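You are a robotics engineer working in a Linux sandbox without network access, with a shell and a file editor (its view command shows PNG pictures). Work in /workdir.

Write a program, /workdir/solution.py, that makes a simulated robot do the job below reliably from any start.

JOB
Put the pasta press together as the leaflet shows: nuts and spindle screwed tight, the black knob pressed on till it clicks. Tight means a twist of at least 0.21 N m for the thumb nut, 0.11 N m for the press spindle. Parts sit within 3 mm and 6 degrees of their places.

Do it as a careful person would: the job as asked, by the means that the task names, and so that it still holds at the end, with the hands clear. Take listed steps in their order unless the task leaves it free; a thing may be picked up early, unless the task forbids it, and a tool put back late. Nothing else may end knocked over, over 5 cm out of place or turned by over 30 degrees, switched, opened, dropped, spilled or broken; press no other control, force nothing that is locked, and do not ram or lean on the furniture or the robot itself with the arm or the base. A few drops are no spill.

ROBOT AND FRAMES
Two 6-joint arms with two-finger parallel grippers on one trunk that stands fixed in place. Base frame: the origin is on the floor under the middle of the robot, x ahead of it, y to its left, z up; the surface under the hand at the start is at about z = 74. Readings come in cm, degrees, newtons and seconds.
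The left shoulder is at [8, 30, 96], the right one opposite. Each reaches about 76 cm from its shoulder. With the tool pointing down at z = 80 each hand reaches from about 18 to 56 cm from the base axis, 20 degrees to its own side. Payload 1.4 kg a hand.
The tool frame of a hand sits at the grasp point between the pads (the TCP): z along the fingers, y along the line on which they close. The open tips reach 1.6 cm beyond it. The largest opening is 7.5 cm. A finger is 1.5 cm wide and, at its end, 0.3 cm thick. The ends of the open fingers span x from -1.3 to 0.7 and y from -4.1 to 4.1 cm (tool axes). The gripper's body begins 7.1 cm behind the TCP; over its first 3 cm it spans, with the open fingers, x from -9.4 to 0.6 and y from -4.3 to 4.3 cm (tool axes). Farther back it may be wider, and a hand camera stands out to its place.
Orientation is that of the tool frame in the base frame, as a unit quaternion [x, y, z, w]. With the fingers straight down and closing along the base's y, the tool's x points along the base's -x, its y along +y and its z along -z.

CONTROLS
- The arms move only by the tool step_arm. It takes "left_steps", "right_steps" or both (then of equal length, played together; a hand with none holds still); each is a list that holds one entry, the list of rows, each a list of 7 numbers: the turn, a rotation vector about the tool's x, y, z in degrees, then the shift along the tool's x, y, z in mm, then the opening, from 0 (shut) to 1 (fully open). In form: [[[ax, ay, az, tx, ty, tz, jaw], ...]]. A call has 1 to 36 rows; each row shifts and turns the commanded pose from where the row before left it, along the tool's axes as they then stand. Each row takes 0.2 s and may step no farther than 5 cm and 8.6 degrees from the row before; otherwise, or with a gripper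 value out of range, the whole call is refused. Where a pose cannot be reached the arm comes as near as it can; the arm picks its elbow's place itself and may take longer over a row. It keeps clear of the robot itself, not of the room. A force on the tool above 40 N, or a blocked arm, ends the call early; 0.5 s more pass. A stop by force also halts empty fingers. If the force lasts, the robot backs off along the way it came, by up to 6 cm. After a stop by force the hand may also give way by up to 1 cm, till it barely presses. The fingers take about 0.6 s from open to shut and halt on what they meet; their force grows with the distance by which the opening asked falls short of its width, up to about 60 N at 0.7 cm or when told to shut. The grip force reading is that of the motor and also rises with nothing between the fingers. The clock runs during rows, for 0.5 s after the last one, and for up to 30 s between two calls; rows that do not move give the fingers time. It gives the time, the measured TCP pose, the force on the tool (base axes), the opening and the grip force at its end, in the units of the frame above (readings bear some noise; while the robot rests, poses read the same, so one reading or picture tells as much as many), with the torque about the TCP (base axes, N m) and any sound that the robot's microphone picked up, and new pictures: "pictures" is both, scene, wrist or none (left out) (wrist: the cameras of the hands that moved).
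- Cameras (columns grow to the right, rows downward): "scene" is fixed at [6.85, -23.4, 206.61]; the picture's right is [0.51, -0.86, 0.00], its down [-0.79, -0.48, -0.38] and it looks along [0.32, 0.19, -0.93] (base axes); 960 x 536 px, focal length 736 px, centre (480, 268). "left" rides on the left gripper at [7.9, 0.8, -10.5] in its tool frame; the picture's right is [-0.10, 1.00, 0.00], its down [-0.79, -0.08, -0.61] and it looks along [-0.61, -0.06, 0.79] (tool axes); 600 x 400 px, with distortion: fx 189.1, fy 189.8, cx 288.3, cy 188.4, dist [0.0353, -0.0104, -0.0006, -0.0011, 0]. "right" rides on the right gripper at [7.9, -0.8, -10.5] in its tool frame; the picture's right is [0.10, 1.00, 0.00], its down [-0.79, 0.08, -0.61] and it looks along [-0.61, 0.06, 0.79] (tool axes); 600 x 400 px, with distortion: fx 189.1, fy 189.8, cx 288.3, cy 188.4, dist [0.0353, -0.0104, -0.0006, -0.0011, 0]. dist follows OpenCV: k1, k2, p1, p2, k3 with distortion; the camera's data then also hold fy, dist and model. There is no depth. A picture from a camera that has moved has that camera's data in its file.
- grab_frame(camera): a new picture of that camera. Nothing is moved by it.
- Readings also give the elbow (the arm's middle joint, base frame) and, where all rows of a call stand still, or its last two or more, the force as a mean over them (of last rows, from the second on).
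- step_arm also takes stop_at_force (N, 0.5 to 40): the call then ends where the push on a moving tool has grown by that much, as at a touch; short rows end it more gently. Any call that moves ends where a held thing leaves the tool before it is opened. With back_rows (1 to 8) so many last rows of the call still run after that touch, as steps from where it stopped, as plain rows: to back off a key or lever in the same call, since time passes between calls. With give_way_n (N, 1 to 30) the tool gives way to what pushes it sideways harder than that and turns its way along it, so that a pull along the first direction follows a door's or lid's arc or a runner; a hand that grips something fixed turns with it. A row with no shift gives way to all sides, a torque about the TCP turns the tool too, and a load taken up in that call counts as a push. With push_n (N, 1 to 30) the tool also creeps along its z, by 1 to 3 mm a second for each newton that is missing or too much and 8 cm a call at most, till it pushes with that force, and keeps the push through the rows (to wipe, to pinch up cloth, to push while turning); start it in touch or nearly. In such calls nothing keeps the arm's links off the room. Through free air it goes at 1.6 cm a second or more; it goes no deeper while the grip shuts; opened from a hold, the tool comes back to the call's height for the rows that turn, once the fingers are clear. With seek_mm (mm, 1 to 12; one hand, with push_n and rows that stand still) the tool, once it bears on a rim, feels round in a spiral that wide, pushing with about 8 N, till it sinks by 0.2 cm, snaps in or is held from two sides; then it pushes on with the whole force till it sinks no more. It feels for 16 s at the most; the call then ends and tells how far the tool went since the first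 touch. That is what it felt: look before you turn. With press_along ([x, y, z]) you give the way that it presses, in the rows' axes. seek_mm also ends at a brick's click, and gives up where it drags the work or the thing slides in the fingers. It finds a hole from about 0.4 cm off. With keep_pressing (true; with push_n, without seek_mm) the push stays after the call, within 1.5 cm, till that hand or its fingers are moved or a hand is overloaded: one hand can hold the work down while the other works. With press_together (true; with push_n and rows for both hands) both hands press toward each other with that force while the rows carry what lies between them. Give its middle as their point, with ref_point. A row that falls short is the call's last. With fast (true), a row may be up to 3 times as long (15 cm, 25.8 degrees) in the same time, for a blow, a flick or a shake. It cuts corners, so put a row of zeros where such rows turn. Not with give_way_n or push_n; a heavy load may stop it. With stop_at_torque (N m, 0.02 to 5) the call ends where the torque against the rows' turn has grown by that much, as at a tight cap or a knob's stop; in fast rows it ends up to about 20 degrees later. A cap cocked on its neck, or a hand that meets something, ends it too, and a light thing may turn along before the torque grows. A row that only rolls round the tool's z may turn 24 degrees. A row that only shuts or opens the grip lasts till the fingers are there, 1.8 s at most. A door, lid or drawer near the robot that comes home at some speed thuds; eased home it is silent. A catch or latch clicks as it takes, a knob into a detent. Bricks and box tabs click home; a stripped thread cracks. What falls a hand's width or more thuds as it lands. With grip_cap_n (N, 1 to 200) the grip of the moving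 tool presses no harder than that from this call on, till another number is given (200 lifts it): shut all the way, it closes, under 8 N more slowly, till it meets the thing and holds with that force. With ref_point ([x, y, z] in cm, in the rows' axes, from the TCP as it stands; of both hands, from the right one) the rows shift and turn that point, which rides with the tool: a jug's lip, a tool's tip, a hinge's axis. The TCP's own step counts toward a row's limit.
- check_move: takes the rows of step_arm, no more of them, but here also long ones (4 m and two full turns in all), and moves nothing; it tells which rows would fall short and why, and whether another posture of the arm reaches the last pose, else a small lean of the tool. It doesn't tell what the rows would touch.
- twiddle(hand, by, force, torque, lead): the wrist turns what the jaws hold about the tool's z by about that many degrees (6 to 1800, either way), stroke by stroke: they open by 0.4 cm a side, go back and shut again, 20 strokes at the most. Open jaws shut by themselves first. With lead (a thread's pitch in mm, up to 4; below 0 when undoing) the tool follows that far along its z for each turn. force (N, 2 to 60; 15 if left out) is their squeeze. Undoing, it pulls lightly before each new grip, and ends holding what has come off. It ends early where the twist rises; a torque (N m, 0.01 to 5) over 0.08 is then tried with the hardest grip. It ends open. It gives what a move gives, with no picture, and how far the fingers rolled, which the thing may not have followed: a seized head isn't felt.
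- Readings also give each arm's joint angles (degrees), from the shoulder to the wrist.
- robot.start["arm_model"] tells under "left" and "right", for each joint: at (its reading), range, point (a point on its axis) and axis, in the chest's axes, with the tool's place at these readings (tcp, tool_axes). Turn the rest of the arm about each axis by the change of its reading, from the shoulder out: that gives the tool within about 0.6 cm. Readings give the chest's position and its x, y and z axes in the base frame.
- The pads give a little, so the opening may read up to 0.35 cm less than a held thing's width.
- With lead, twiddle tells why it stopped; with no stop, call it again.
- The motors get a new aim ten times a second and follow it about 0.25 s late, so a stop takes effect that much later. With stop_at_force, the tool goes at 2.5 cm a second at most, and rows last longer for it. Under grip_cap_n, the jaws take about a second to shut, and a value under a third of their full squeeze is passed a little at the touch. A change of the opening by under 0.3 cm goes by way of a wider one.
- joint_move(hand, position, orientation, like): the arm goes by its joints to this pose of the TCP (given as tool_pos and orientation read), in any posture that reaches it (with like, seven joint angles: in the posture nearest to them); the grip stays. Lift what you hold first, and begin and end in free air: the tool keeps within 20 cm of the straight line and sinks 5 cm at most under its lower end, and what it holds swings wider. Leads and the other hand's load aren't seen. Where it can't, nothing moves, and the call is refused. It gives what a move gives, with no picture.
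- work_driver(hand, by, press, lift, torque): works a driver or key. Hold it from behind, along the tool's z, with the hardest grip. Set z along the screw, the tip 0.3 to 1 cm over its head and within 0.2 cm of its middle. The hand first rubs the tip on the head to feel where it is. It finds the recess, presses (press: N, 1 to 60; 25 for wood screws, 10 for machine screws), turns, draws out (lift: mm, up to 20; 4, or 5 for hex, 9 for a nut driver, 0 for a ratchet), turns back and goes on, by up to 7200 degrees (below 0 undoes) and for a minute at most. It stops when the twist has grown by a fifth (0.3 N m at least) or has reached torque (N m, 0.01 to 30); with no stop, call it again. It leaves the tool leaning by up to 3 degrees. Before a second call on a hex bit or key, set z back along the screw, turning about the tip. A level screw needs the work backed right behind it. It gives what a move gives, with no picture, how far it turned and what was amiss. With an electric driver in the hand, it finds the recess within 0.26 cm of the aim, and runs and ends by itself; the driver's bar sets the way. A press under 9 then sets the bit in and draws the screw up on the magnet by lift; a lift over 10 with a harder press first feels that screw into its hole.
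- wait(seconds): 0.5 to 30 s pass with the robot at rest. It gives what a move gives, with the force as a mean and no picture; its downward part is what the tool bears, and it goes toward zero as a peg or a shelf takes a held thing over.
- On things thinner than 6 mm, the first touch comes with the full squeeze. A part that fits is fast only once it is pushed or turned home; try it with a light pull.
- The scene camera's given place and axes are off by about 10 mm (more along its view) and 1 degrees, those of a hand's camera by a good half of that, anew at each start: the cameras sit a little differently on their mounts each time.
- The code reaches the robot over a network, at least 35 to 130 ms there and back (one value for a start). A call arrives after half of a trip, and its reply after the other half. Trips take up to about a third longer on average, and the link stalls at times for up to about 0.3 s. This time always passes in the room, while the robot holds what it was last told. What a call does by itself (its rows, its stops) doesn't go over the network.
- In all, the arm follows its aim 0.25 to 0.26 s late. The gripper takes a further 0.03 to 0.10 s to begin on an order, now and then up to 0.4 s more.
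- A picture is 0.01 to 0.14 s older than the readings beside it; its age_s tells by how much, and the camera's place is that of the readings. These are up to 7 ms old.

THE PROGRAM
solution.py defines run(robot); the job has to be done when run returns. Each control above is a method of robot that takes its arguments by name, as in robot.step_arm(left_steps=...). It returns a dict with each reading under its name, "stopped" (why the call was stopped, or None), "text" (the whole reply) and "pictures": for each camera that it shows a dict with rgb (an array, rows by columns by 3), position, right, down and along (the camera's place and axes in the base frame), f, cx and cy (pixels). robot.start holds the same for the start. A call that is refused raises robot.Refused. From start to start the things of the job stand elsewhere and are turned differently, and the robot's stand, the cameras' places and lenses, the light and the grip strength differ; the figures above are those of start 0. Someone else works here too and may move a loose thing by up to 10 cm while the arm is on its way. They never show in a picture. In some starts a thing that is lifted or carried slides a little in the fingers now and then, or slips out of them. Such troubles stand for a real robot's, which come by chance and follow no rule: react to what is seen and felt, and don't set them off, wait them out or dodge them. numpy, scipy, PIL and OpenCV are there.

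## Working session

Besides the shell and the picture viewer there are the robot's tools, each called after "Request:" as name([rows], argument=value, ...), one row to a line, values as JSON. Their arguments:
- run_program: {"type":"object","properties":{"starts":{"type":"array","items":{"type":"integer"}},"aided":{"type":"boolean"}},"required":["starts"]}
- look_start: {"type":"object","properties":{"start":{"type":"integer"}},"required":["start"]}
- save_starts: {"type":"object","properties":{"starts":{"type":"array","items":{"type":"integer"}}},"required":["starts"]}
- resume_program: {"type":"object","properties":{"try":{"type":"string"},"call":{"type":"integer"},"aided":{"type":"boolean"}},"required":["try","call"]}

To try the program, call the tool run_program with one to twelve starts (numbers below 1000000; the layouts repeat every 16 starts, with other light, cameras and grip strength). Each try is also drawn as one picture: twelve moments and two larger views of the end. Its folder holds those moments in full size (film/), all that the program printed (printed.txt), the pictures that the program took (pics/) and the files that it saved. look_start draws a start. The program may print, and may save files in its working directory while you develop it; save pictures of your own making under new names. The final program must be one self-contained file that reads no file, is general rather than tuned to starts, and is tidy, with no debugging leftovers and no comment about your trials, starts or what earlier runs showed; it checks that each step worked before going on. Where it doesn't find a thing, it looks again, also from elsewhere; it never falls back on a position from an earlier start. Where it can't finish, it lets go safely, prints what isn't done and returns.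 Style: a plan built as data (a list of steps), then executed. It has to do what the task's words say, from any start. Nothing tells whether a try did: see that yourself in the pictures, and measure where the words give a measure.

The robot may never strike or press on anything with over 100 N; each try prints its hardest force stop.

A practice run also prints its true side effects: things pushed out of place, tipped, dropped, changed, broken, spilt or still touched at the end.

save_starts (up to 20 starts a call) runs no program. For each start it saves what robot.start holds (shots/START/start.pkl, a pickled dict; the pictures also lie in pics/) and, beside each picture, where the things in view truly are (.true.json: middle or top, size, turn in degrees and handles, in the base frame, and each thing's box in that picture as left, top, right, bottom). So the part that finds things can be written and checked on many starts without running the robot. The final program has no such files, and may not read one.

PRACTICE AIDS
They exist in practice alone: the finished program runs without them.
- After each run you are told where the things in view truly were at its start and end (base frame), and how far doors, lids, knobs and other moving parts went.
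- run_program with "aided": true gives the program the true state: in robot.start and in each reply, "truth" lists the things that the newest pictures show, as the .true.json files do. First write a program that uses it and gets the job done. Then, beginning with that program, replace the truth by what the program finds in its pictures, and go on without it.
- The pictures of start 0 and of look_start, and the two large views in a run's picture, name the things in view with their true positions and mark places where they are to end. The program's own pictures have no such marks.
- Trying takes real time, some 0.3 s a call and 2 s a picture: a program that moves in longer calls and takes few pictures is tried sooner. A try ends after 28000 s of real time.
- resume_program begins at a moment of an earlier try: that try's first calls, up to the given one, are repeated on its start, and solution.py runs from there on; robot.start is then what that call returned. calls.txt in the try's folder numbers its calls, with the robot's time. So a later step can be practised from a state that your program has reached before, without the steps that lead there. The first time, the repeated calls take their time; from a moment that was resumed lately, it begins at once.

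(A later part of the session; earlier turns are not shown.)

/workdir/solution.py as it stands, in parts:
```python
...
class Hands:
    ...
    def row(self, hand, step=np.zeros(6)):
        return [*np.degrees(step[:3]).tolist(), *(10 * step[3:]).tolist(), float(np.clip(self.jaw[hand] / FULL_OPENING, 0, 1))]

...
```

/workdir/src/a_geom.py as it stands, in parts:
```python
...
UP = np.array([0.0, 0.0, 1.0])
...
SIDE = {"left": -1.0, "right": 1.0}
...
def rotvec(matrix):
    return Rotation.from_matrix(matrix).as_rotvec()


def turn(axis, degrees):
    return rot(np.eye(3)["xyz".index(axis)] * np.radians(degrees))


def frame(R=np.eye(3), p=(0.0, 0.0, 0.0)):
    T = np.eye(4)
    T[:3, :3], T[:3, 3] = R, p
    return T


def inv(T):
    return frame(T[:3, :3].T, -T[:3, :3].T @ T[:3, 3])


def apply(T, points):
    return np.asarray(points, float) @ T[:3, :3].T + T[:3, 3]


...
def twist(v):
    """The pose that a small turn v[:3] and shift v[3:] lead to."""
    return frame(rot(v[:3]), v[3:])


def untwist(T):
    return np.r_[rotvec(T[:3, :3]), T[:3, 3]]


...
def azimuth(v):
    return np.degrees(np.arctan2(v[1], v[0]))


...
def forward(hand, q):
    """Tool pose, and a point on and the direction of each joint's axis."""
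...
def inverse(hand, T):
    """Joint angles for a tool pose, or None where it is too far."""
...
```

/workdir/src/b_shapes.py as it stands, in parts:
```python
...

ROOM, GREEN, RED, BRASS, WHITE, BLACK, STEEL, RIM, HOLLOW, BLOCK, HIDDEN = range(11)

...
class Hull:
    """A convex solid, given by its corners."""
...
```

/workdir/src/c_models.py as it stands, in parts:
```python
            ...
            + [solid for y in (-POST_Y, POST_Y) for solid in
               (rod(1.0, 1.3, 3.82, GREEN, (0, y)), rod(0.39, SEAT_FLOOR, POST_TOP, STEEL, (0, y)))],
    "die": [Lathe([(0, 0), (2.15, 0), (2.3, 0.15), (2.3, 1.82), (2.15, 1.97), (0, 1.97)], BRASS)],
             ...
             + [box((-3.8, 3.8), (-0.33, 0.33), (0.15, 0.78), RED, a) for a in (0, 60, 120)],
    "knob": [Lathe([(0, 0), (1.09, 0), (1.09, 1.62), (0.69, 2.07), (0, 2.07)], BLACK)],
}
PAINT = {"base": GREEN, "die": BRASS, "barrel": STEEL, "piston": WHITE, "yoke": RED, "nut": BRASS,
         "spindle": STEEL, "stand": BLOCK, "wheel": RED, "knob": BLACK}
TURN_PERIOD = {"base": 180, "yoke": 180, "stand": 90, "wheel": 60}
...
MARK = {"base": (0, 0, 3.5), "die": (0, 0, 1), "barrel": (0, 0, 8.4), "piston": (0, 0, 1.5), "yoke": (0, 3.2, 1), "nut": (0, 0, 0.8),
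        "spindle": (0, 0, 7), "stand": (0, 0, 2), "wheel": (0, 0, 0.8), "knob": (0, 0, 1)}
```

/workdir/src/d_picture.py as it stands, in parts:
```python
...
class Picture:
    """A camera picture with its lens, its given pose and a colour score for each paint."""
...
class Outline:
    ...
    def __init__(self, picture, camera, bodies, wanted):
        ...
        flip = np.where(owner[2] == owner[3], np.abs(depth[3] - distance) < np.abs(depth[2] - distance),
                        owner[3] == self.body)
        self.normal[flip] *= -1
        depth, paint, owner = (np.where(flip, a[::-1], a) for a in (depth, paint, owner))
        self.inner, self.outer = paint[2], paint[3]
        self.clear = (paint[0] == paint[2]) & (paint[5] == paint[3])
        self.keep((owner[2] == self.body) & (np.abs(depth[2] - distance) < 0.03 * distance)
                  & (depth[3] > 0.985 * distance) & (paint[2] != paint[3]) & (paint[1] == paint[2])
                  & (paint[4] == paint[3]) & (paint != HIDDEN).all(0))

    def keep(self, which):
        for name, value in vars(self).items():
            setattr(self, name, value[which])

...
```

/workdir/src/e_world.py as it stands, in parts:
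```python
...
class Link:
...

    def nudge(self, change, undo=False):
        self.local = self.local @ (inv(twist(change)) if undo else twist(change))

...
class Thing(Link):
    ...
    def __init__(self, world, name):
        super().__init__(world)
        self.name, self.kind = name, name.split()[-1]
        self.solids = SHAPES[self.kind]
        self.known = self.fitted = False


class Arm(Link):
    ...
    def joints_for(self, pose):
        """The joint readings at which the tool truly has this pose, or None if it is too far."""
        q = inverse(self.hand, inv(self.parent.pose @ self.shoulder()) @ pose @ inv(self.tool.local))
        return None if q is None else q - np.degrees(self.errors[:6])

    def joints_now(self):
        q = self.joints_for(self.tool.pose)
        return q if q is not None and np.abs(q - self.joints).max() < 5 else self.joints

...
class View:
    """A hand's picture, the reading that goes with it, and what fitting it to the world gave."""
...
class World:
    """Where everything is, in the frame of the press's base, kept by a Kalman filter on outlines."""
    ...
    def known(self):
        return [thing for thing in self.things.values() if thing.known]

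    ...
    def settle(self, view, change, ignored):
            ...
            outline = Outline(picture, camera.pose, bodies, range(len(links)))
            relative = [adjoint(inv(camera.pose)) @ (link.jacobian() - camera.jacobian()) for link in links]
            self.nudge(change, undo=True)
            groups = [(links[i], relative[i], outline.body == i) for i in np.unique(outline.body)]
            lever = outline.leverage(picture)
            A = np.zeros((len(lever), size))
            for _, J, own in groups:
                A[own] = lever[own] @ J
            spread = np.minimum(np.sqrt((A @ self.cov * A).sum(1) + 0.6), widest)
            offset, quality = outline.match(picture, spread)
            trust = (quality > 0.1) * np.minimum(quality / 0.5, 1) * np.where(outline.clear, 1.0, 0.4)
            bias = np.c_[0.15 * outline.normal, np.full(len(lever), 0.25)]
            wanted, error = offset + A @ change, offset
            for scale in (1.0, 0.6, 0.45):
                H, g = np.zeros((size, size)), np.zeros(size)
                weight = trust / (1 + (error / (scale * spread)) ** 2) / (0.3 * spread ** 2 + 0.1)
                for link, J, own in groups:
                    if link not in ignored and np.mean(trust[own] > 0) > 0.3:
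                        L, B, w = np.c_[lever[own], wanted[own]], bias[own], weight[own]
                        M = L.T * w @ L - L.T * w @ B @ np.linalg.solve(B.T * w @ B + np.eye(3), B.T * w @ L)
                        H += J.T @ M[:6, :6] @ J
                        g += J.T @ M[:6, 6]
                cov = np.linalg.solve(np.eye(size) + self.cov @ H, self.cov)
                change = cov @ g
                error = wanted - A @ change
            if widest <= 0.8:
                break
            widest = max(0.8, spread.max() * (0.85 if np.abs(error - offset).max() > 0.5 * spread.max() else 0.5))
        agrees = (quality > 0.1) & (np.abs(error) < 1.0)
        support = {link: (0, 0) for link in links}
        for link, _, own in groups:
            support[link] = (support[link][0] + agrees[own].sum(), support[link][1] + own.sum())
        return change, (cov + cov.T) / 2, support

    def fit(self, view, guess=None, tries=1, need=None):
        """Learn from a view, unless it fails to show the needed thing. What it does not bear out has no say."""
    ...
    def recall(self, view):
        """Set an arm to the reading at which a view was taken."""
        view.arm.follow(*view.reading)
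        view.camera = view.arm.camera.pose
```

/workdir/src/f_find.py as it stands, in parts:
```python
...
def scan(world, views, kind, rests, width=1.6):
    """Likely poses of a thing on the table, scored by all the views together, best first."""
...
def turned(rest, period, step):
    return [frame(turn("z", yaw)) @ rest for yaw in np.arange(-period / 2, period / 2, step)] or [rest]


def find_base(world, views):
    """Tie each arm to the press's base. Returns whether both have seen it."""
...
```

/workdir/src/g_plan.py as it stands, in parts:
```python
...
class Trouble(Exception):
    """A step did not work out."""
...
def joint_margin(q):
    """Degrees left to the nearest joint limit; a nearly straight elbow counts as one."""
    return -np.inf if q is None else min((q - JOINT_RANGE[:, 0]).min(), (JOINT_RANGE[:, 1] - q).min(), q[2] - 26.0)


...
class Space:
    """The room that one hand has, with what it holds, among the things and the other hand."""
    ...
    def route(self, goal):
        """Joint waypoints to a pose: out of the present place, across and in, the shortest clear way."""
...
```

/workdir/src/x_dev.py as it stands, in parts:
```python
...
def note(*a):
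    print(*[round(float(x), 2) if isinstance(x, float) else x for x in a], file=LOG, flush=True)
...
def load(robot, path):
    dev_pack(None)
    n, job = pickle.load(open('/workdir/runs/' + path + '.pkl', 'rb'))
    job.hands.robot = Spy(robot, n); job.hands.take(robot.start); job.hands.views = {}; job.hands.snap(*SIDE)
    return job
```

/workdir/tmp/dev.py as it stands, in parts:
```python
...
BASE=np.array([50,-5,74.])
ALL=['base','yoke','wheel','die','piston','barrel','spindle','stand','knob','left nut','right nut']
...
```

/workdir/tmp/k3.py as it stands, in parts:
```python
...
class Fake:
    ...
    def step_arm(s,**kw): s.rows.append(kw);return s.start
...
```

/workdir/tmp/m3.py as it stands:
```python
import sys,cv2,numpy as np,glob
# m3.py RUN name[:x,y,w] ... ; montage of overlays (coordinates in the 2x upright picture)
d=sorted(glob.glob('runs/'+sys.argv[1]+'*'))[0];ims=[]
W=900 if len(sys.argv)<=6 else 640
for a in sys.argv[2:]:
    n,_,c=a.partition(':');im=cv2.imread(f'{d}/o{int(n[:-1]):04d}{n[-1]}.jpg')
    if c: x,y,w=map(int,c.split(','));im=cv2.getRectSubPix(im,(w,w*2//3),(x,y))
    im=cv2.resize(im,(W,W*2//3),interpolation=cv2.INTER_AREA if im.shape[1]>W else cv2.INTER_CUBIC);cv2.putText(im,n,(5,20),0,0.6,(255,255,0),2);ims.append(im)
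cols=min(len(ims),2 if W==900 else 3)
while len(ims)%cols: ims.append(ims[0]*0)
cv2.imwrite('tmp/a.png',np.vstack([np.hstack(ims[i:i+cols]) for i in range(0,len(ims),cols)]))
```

```bash
cd /workdir && cat > tmp/k4.py <<'E'
from dev import *
import glob
L=pickle.load(open(f'runs/012_start0/log.pkl','rb'))
for t,s,d in L:
    if t=='S':
        c,m,F,M,j=d['right'];print(np.delete(j,2),inverse('right',m),m[:3,3])
for p in sorted(glob.glob('runs/013_*')):
  log=pickle.load(open(p+'/log.pkl','rb'))
  for h in SIDE:
    D=[(d[h][0],d[h][1],forward(h,np.delete(d[h][4],2))[0]) for t,s,d in log if t in '567' and t]
    df=lambda a,b:np.r_[(a[:3,3]-b[:3,3])*10,np.degrees(rotvec(a[:3,:3]@b[:3,:3].T))]
    print(h,'pose-cmd',np.std([df(m,c) for c,m,j in D],0),'joint-cmd',np.std([df(j,c) for c,m,j in D],0),'pose-joint',np.std([df(m,j) for c,m,j in D],0),np.mean([df(m,j) for c,m,j in D],0))
    print('   q',np.std([np.delete(d[h][4],2)-inverse(h,d[h][0]) for t,s,d in log if t in '567' and t],0))
E
export OMP_NUM_THREADS=1; python tmp/k4.py | cut -c1-270 | awk 'NR<26||NR>40'
```

```text
[30.5 30.2 68.4 46.1 88.2 -4. ] [30.51 30.23 68.26 46.16 88.22 -4.  ] [49.6  -4.06 98.99]
[30.5 30.2 68.4 46.1 88.2 -4. ] [30.52 30.24 68.27 46.14 88.23 -3.99] [49.6  -4.05 98.98]
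[30.5 30.2 68.4 46.  88.2 -4. ] [30.51 30.24 68.28 46.12 88.22 -4.01] [49.61 -4.06 98.97]
[30.5 30.2 68.4 46.  88.2 -4. ] [30.52 30.23 68.29 46.12 88.23 -3.99] [49.6  -4.05 98.97]
[30.5 30.2 68.5 46.  88.2 -4. ] [30.45 30.22 68.48 45.95 88.18 -4.05] [49.63 -4.1  98.9 ]
[30.5 30.2 68.7 45.8 88.2 -4. ] [30.46 30.21 68.75 45.82 88.18 -4.  ] [49.58 -4.11 98.76]
[30.5 30.2 69.2 45.5 88.2 -4. ] [30.51 30.2  69.22 45.48 88.14 -4.07] [49.53 -4.09 98.54]
[30.6 30.3 69.7 45.2 88.2 -4. ] [30.64 30.32 69.57 45.28 88.28 -3.95] [49.45 -4.04 98.26]
[30.5 30.2 69.7 45.  88.2 -4. ] [30.54 30.24 69.65 45.13 88.27 -3.97] [49.52 -4.1  98.3 ]
[30.5 30.2 70.1 44.8 88.2 -4. ] [30.47 30.38 69.84 44.94 88.22 -3.98] [49.55 -4.13 98.1 ]
[30.5 30.3 70.1 44.6 88.2 -4. ] [30.49 30.4  69.85 44.8  88.26 -3.97] [49.59 -4.1  98.1 ]
[30.5 30.3 70.4 44.4 88.2 -4. ] [30.52 30.23 70.54 44.26 88.27 -3.98] [49.54 -4.1  97.92]
[30.4 30.3 70.7 44.2 88.2 -4. ] [30.45 30.32 70.55 44.29 88.21 -4.  ] [49.55 -4.15 97.83]
[30.5 30.3 71.  43.9 88.2 -4. ] [30.47 30.23 71.12 43.81 88.22 -3.98] [49.52 -4.15 97.64]
[30.4 30.3 71.5 43.6 88.2 -4. ] [30.46 30.23 71.68 43.38 88.3  -4.02] [49.5  -4.2  97.37]
[30.5 30.3 71.5 43.4 88.2 -4. ] [30.51 30.19 71.68 43.29 88.24 -3.95] [49.5  -4.13 97.42]
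[30.5 30.3 71.6 43.3 88.2 -4. ] [30.52 30.29 71.52 43.35 88.25 -3.94] [49.53 -4.1  97.42]
[30.5 30.3 71.9 43.  88.2 -4. ] [30.54 30.31 71.86 42.99 88.26 -3.92] [49.53 -4.08 97.26]
[30.5 30.3 72.3 42.6 88.2 -4. ] [30.52 30.4  72.06 42.82 88.19 -4.04] [49.53 -4.09 97.09]
[30.5 30.3 72.4 42.6 88.2 -4. ] [30.44 30.3  72.38 42.59 88.18 -4.  ] [49.53 -4.16 97.02]
[30.4 30.3 72.7 42.2 88.2 -4. ] [30.47 30.36 72.69 42.25 88.3  -4.01] [49.55 -4.16 96.84]
[30.5 30.3 73.1 41.9 88.2 -4. ] [30.53 30.27 73.23 41.79 88.34 -3.96] [49.5  -4.14 96.66]
[30.4 30.3 73.5 41.7 88.2 -4. ] [30.4  30.35 73.42 41.74 88.12 -3.99] [49.48 -4.21 96.48]
[30.5 30.3 73.5 41.6 88.2 -4. ] [30.5  30.38 73.42 41.64 88.3  -3.95] [49.5  -4.16 96.48]
[30.4 30.3 73.9 41.3 88.2 -4. ] [30.4  30.21 74.09 41.08 88.13 -4.03] [49.48 -4.22 96.31]
left pose-cmd [0.68 0.52 1.23 0.12 0.2  0.11] joint-cmd [0.64 0.58 1.21 0.12 0.2  0.11] pose-joint [0.21 0.32 0.25 0.06 0.06 0.06] [ 0.03 -0.05  0.03  0.01  0.01 -0.01]
   q [0.05 0.15 0.15 0.13 0.1  0.09]
right pose-cmd [0.48 0.48 1.13 0.12 0.15 0.12] joint-cmd [0.5  0.53 1.14 0.11 0.17 0.11] pose-joint [0.19 0.29 0.32 0.05 0.06 0.05] [ 0.01 -0.04 -0.01 -0.01 -0.   -0.01]
   q [0.06 0.15 0.21 0.2  0.11 0.08]
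left pose-cmd [0.7  0.56 0.98 0.11 0.19 0.11] joint-cmd [0.71 0.54 0.97 0.11 0.18 0.1 ] pose-joint [0.21 0.25 0.29 0.06 0.07 0.07] [-0.    0.01 -0.05 -0.    0.   -0.  ]
   q [0.07 0.16 0.23 0.21 0.11 0.1 ]
right pose-cmd [0.69 0.63 1.47 0.12 0.22 0.14] joint-cmd [0.73 0.71 1.45 0.1  0.23 0.14] pose-joint [0.23 0.2  0.32 0.05 0.06 0.06] [-0.07 -0.02 -0.03 -0.01  0.01 -0.  ]
   q [0.08 0.17 0.33 0.26 0.12 0.1 ]
left pose-cmd [0.59 0.64 0.97 0.12 0.19 0.13] joint-cmd [0.63 0.71 1.02 0.12 0.18 0.12] pose-joint [0.23 0.26 0.26 0.06 0.06 0.07] [-0.02  0.01  0.05 -0.   -0.    0.01]
   q [0.08 0.13 0.15 0.16 0.14 0.09]
right pose-cmd [0.53 0.58 0.97 0.1  0.16 0.12] joint-cmd [0.56 0.66 0.98 0.12 0.14 0.12] pose-joint [0.23 0.24 0.37 0.06 0.07 0.05] [ 0.02 -0.07 -0.04 -0.01 -0.    0.  ]
   q [0.07 0.13 0.21 0.19 0.13 0.1 ]
```

```bash
cd /workdir && python tmp/m3.py 011 159r 159l 159r:600,400,500 137r:600,400,500
```

```text
(no output)
```

View /workdir/tmp/a.png

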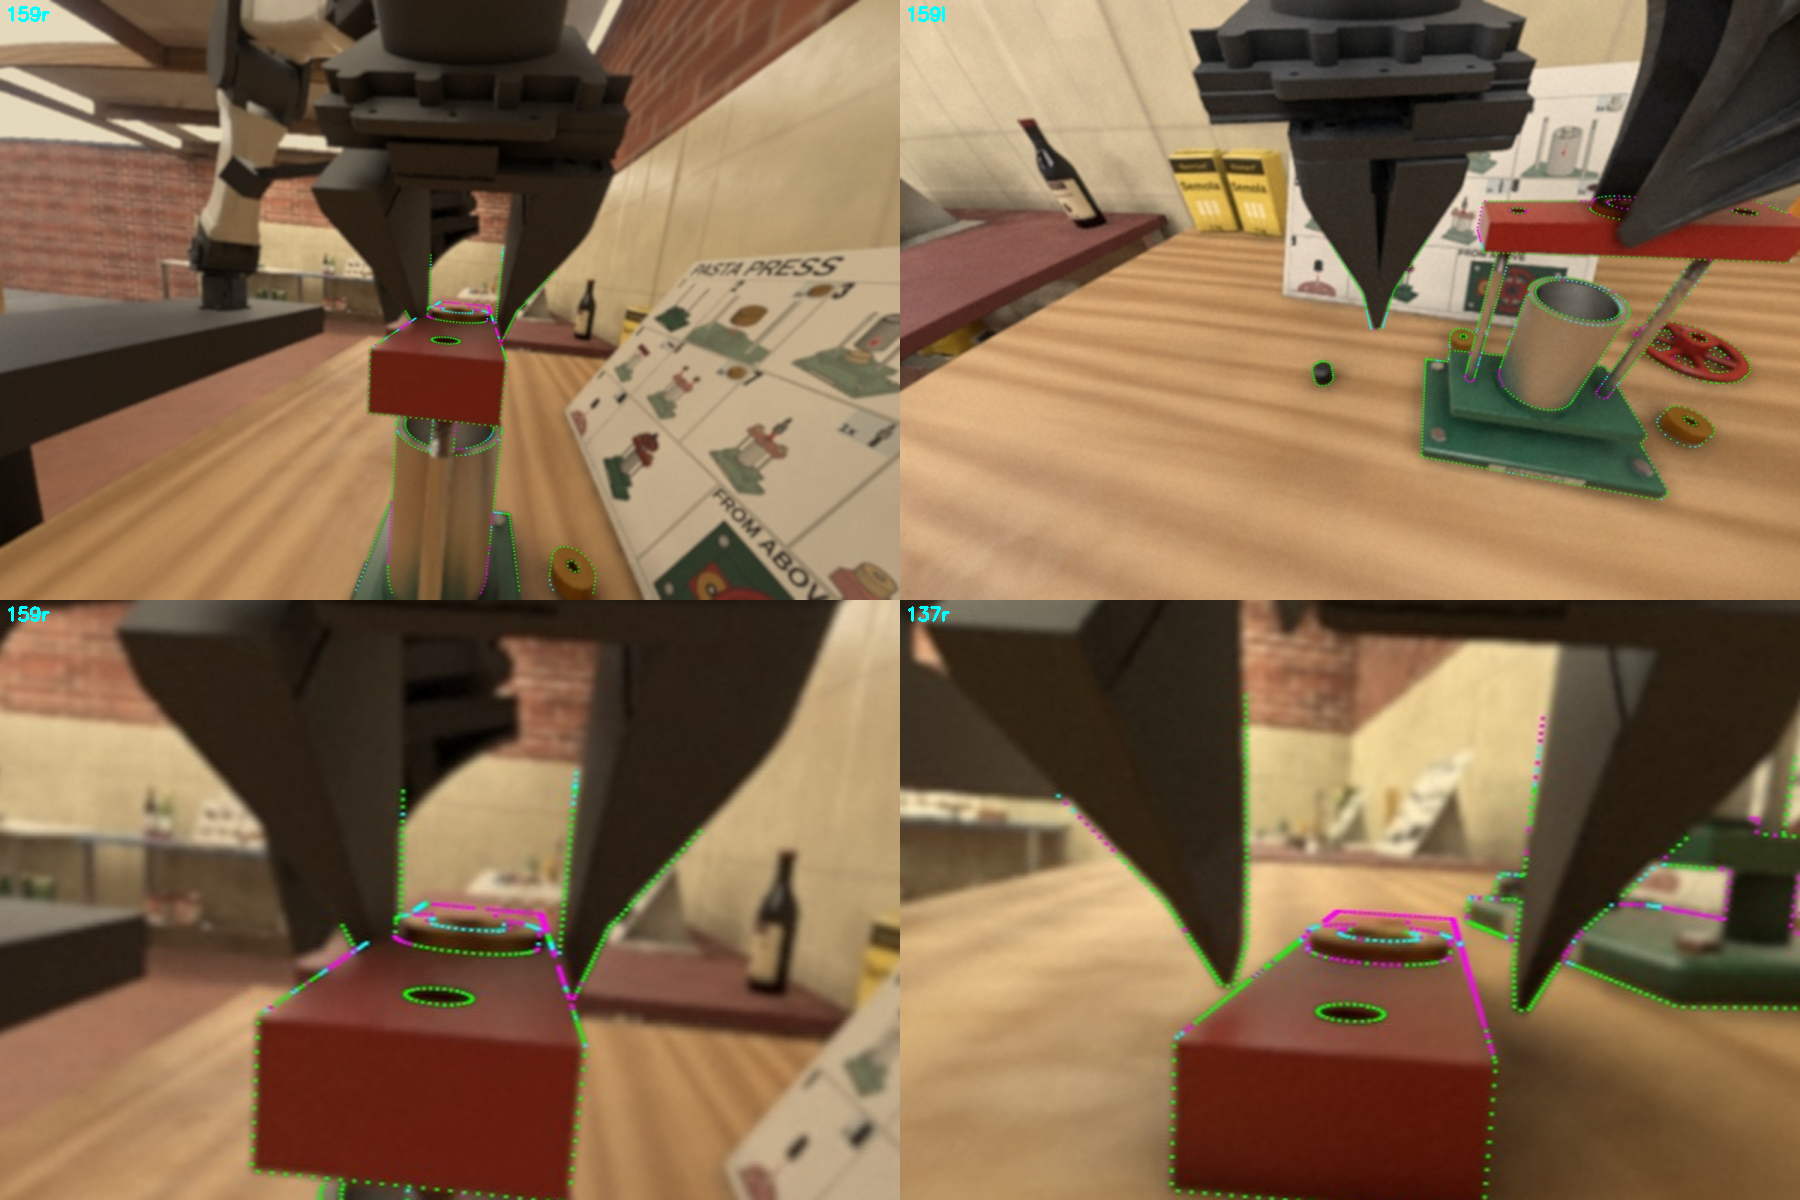

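```bash
cd /workdir
cat > src/h_hands.py <<'E'
from g_plan import *  # build:drop

FULL_OPENING = 7.5
MOST_ROWS = 36
STIFFNESS = np.array([80.0, 80.0, 80.0, 10.0, 10.0, 10.0])
FRICTION = np.array([0.22, 0.65, 0.33, 0.3, 0.28, 0.27])
QUIVER = FRICTION * [2.2, 1.6, -2.2, -2.4, 2.4, 2.4]


class Hands:
    """Moves the soft arms to true poses, and feeds every reading and picture to the world."""

    def __init__(self, robot, world):
        self.robot, self.world, self.views = robot, world, {}
        self.take(robot.start)
        self.jaw = {hand: arm.opening for hand, arm in world.arms.items()}
        self.command = {hand: arm.read for hand, arm in world.arms.items()}
        for hand, arm in world.arms.items():
            arm.camera.local = inv(arm.read) @ Picture(robot.start["pictures"][hand]).given
            self.views[hand] = View(arm, robot.start["pictures"][hand])

    def take(self, reply):
        self.reply = reply
        for hand, arm in self.world.arms.items():
            read = frame(Rotation.from_quat(reply[hand + "_orientation"]).as_matrix(), reply[hand + "_tool_pos"])
            arm.follow(read, np.delete(reply[hand + "_joint angles"], 2), reply[hand + "_opening"])
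        return reply

    def rows(self, hand, aim):
        """The rows that take the commanded pose to an aim, rounded as the robot rounds them."""
        step = untwist(inv(self.command[hand]) @ aim)
        count = 1 + int(max(np.linalg.norm(step[3:]) / 4.5, np.degrees(np.linalg.norm(step[:3])) / 8.0))
        for left in range(count, 0, -1):
            step = untwist(inv(self.command[hand]) @ aim) / left
            degrees, mm = np.degrees(step[:3]).round(2), (10 * step[3:]).round(1)
            self.command[hand] = self.command[hand] @ twist(np.r_[np.radians(degrees), mm / 10])
            yield [*degrees.tolist(), *mm.tolist(), float(np.clip(self.jaw[hand] / FULL_OPENING, 0, 1))]

    def play(self, hand, aims, **options):
        """Command one pose after the other. Returns why the arm stopped early, if it did."""
        for first in range(0, len(aims), MOST_ROWS - 6):
            rows = [row for aim in aims[first:first + MOST_ROWS - 6] for row in self.rows(hand, aim)]
            stopped = self.take(self.robot.step_arm(**{hand + "_steps": [rows]}, **options))["stopped"]
            if stopped:
                self.command[hand] = self.world.arms[hand].read
                return stopped
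        return None

    def set_jaw(self, hand, opening, **options):
        self.jaw[hand] = opening
        self.play(hand, [self.command[hand]] * 2, **options)

    def snap(self, *hands):
        rows = {hand + "_steps": [list(self.rows(hand, self.command[hand]))] for hand in hands}
        pictures = self.take(self.robot.step_arm(pictures="wrist", **rows))["pictures"]
        self.views.update({hand: View(self.world.arms[hand], pictures[hand]) for hand in hands})
        return [self.views[hand] for hand in hands]

    def aim(self, hand, joints, push=0.0):
        """The command under which the arm rests at these joint angles, bears its load and pushes down with it."""
        tool, points, axes = forward(hand, joints)
        for thing in self.world.held(hand):
            lever = apply(tool @ thing.local, MARK[thing.kind] * UP / 2) - points
            torque = (np.cross(lever / 100, (WEIGHT[thing.kind] - push) * UP) * axes).sum(1)
            tool = forward(hand, joints + np.degrees(torque / STIFFNESS))[0]
        return tool

    def follow(self, hand, waypoints, pace=3.0, push=0.0, quiver=False, **options):
        """Run through joint waypoints at about `pace` cm a row. Friction is met by leading each joint, or by a quiver."""
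        corners = np.array([self.world.arms[hand].joints_now()] + list(waypoints))
        fine = np.vstack([corners[:1]] + [np.linspace(a, b, 2 + int(np.abs(b - a).max() / 3))[1:] for a, b in zip(corners, corners[1:])])
        poses = [forward(hand, q)[0] for q in fine]
        steps = np.array([untwist(inv(a) @ b) for a, b in zip(poses, poses[1:])])
        cost = np.maximum(np.linalg.norm(steps[:, 3:], axis=1) / pace, np.degrees(np.linalg.norm(steps[:, :3], axis=1)) / min(6.0, 8 * pace))
        clock = np.r_[0, np.cumsum(cost + 1e-9)]
        times = np.linspace(0, clock[-1], 2 + int(clock[-1]))
        path = np.column_stack([np.interp(times, clock, column) for column in fine.T])
        if quiver:
            led = [q + 0.7 * (-1) ** k * QUIVER for k, q in enumerate([*path[1:], path[-1], path[-1]])] + [path[-1]]
        else:
            drags = [np.zeros(6)]
            for change in np.diff(path, axis=0):
                drags.append(np.clip(drags[-1] + change / 0.15, -1, 1))
            led = path[1:] + FRICTION * drags[1:]
        return self.play(hand, [self.aim(hand, q, push) for q in led], **options)

    def reach(self, hand, pose):
        joints = self.world.arms[hand].joints_for(pose)
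        if joint_margin(joints) < -8:
            raise Trouble(f"the {hand} hand does not reach")
        return joints

    def glide(self, hand, *poses, pace=1.0, **options):
        """Move in straight lines through true poses."""
        waypoints = []
        for a, b in zip((self.world.arms[hand].tool.pose,) + poses, poses):
            step = untwist(inv(a) @ b)
            count = 1 + int(np.linalg.norm(step * [10, 10, 10, 1, 1, 1]))
            waypoints += [self.reach(hand, a @ twist(step * (k + 1) / count)) for k in range(count)]
        return self.follow(hand, waypoints, pace, **options)

    def settle(self, hand, pose):
        """Come to rest at a pose close by in free air: a fading quiver works the friction out of the joints."""
        joints = self.reach(hand, pose)
        levels = [0.0, *np.linspace(1.0, 0.5, 10) * np.tile([1, -1], 5), 0.0]
        if not self.play(hand, [self.aim(hand, joints + level * QUIVER) for level in levels]):
            miss = untwist(inv(forward(hand, joints)[0]) @ self.world.arms[hand].read)
            note("    settle miss", forward(hand, joints)[0][:3, :3] @ miss[3:] * 10, np.degrees(miss[:3]))  # dev
            size = np.linalg.norm(miss[3:])
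            self.command[hand] = self.command[hand] @ twist(miss * size / (size + 0.25))

    def travel(self, hand, goal, without=()):
        """Go to a pose by a clear way."""
        arm = self.world.arms[hand]
        space = Space(self.world, arm, max(arm.opening, self.jaw[hand]), without)
        stopped = self.follow(hand, space.route(goal))
        if stopped:
            raise Trouble(f"the {hand} hand was stopped on its way: {stopped}")
E
python - <<'E'
import re
def sub(f,a,b):
    s=open(f).read();assert a in s,(f,a);open(f,'w').write(s.replace(a,b))
sub('src/b_shapes.py','STEEL, RIM, HOLLOW, BLOCK, HIDDEN = range(11)','STEEL, POST, RIM, HOLLOW, BLOCK, HIDDEN = range(12)')
sub('src/c_models.py','POST_TOP, STEEL, (0, y))','POST_TOP, POST, (0, y))')
sub('src/c_models.py','''(0, 2.07)], BLACK)],
''','''(0, 2.07)], BLACK)],
    "leaflet": [Hull([(0.36 * z + x, y, z) for x in (0, 0.2) for y in (-21, 21) for z in heights], paint)
                for heights, paint in (((0, 7), WHITE), ((7, 26.5), HIDDEN))],
''')
sub('src/c_models.py','"knob": BLACK}','"knob": BLACK, "leaflet": WHITE}\nWEIGHT = {"die": 2.0, "barrel": 4.0, "piston": 0.4, "yoke": 2.0, "nut": 0.6, "spindle": 1.5, "wheel": 1.0, "knob": 0.1}')
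sub('src/c_models.py','"knob": (0, 0, 1)}','"knob": (0, 0, 1), "leaflet": (1, 0, 3)}')
sub('src/d_picture.py','''                  & (paint[4] == paint[3]) & (paint != HIDDEN).all(0))
''','''                  & (paint[4] == paint[3]) & (paint != HIDDEN).all(0))
        self.keep(np.sort(np.unique(self.pixel // 2, axis=0, return_index=True)[1]))
''')
sub('src/e_world.py','self.known = self.fitted = False','self.known = False')
sub('src/e_world.py','''    def nudge(self, change, undo=False):
        for link in self.links:''','''    def held(self, hand):
        return [thing for thing in self.known() if thing.parent is self.arms[hand].tool]

    def nudge(self, change, undo=False):
        for link in self.links:''')
sub('src/e_world.py','''            spread = np.minimum(np.sqrt((A @ self.cov * A).sum(1) + 0.6), widest)
''','''            coarse = np.maximum(1.0, 15.0 / np.linalg.norm(outline.seen, axis=1))
            spread = np.minimum(np.sqrt((A @ self.cov * A).sum(1) + 0.6 * coarse ** 2), widest * coarse)
''')
sub('src/e_world.py','''np.full(len(lever), 0.25)]
''','''np.full(len(lever), 0.25)] * coarse[:, None]
''')
sub('src/e_world.py','''            widest = max(0.8, spread.max() * (0.85 if np.abs(error - offset).max() > 0.5 * spread.max() else 0.5))
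        agrees = (quality > 0.1) & (np.abs(error) < 1.0)''','''            widest = (spread / coarse).max()
            widest = max(0.8, widest * (0.85 if np.abs((error - offset) / coarse).max() > 0.5 * widest else 0.5))
        agrees = (quality > 0.1) & (np.abs(error) < coarse)''')
E
cat > tmp/t8.py <<'E'
from dev import *
def survey(log,verbose=True):
    w=World(ALL+['leaflet']);follow(w,log[0]);t=time.time()
    for h,a in w.arms.items(): a.camera.local=inv(a.read)@Picture(log[0]['pictures'][h]).given;a.nominal=a.camera.local
    views=[]
    for r in log:
        follow(w,r);views+=[View(a,r['pictures'][h]) for h,a in w.arms.items()]
    ok=find_base(w,views[:2]+views[4:6]);t1=time.time()
    for v in views: w.recall(v);w.fit(v)
    return w,views
if __name__=='__main__':
  for st in sys.argv[1:]:
    log=pickle.load(open(f'runs/005_start{st}/log.pkl','rb'))
    w,views=survey(log);t=time.time()
    f=scan(w,views,'leaflet',turned(np.eye(4),42,3),2.0)
    T=[t for r in log for t in r['truth'] if t['name']=='leaflet'][0]
    P=frame(turn('z',T['yaw']+90),np.array(T['centre'])-BASE-[0,5*(st=='29'),0])
    print(st,round(time.time()-t,1),'true',apply(P,(-9.65,0,0))[:2],T['yaw']+90,T['size'],[(round(float(s),2),p[:2,3],round(azimuth(p[:3,0]))) for s,p in f[:2]])
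E
export OMP_NUM_THREADS=1; (python tmp/t8.py 17 18 20 22 24 25 > tmp/o1 & python tmp/t8.py 26 27 28 29 30 31 > tmp/o2; wait); cat tmp/o1 tmp/o2
```

```text
17 6.5 true [14.27  3.83] 4.0 [42.0, 19.3, 26.5] [(0.81, array([14.82,  3.95]), 3), (0.6, array([14.88,  0.33]), 3)]
18 3.8 true [24.55  3.93] 1.0 [42.0, 19.3, 26.5] [(0.79, array([25.12,  4.26]), 0), (0.57, array([24.94,  8.54]), 0)]
20 6.1 true [15.76 14.34] -2.0 [42.0, 19.3, 26.5] [(0.81, array([16.26, 14.54]), -3), (0.62, array([16.07, 10.76]), -3)]
22 3.6 true [ 21.48 -12.64] 19.0 [42.0, 19.3, 26.5] [(0.69, array([ 21.85, -12.22]), 18), (0.49, array([20.24, -7.72]), 18)]
24 7.5 true [17.09 -9.54] 5.0 [42.0, 19.3, 26.5] [(0.8, array([17.6, -9.8]), 6), (0.62, array([ 17.8 , -12.82]), 6)]
25 5.8 true [13.26 -4.44] 2.0 [42.0, 19.3, 26.5] [(0.77, array([13.71, -4.71]), 3), (0.58, array([13.85, -9.54]), 3)]
26 6.7 true [17.26  1.86] 2.0 [42.0, 19.3, 26.5] [(0.79, array([17.76,  1.94]), 3), (0.61, array([17.88, -3.05]), 3)]
27 3.1 true [ 27.57 -10.49] -9.0 [42.0, 19.3, 26.5] [(0.84, array([ 28.27, -10.54]), -9), (0.41, array([28.46, -4.23]), -3)]
28 3.9 true [25.52 -6.62] -7.0 [42.0, 19.3, 26.5] [(0.8, array([25.83, -6.71]), -6), (0.6, array([26.4 , -2.39]), -6)]
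29 4.7 true [ 22.12 -12.46] 16.0 [42.0, 19.3, 26.5] [(0.8, array([ 22.5 , -12.17]), 15), (0.63, array([ 23.33, -15.52]), 15)]
30 4.3 true [ 26.87 -11.33] -4.0 [42.0, 19.3, 26.5] [(0.79, array([ 27.51, -10.91]), -6), (0.58, array([28.16, -2.81]), -6)]
31 5.0 true [ 19.53 -13.2 ] 20.0 [42.0, 19.3, 26.5] [(0.66, array([ 19.65, -12.67]), 18), (0.59, array([18.45, -9.27]), 18)]
```

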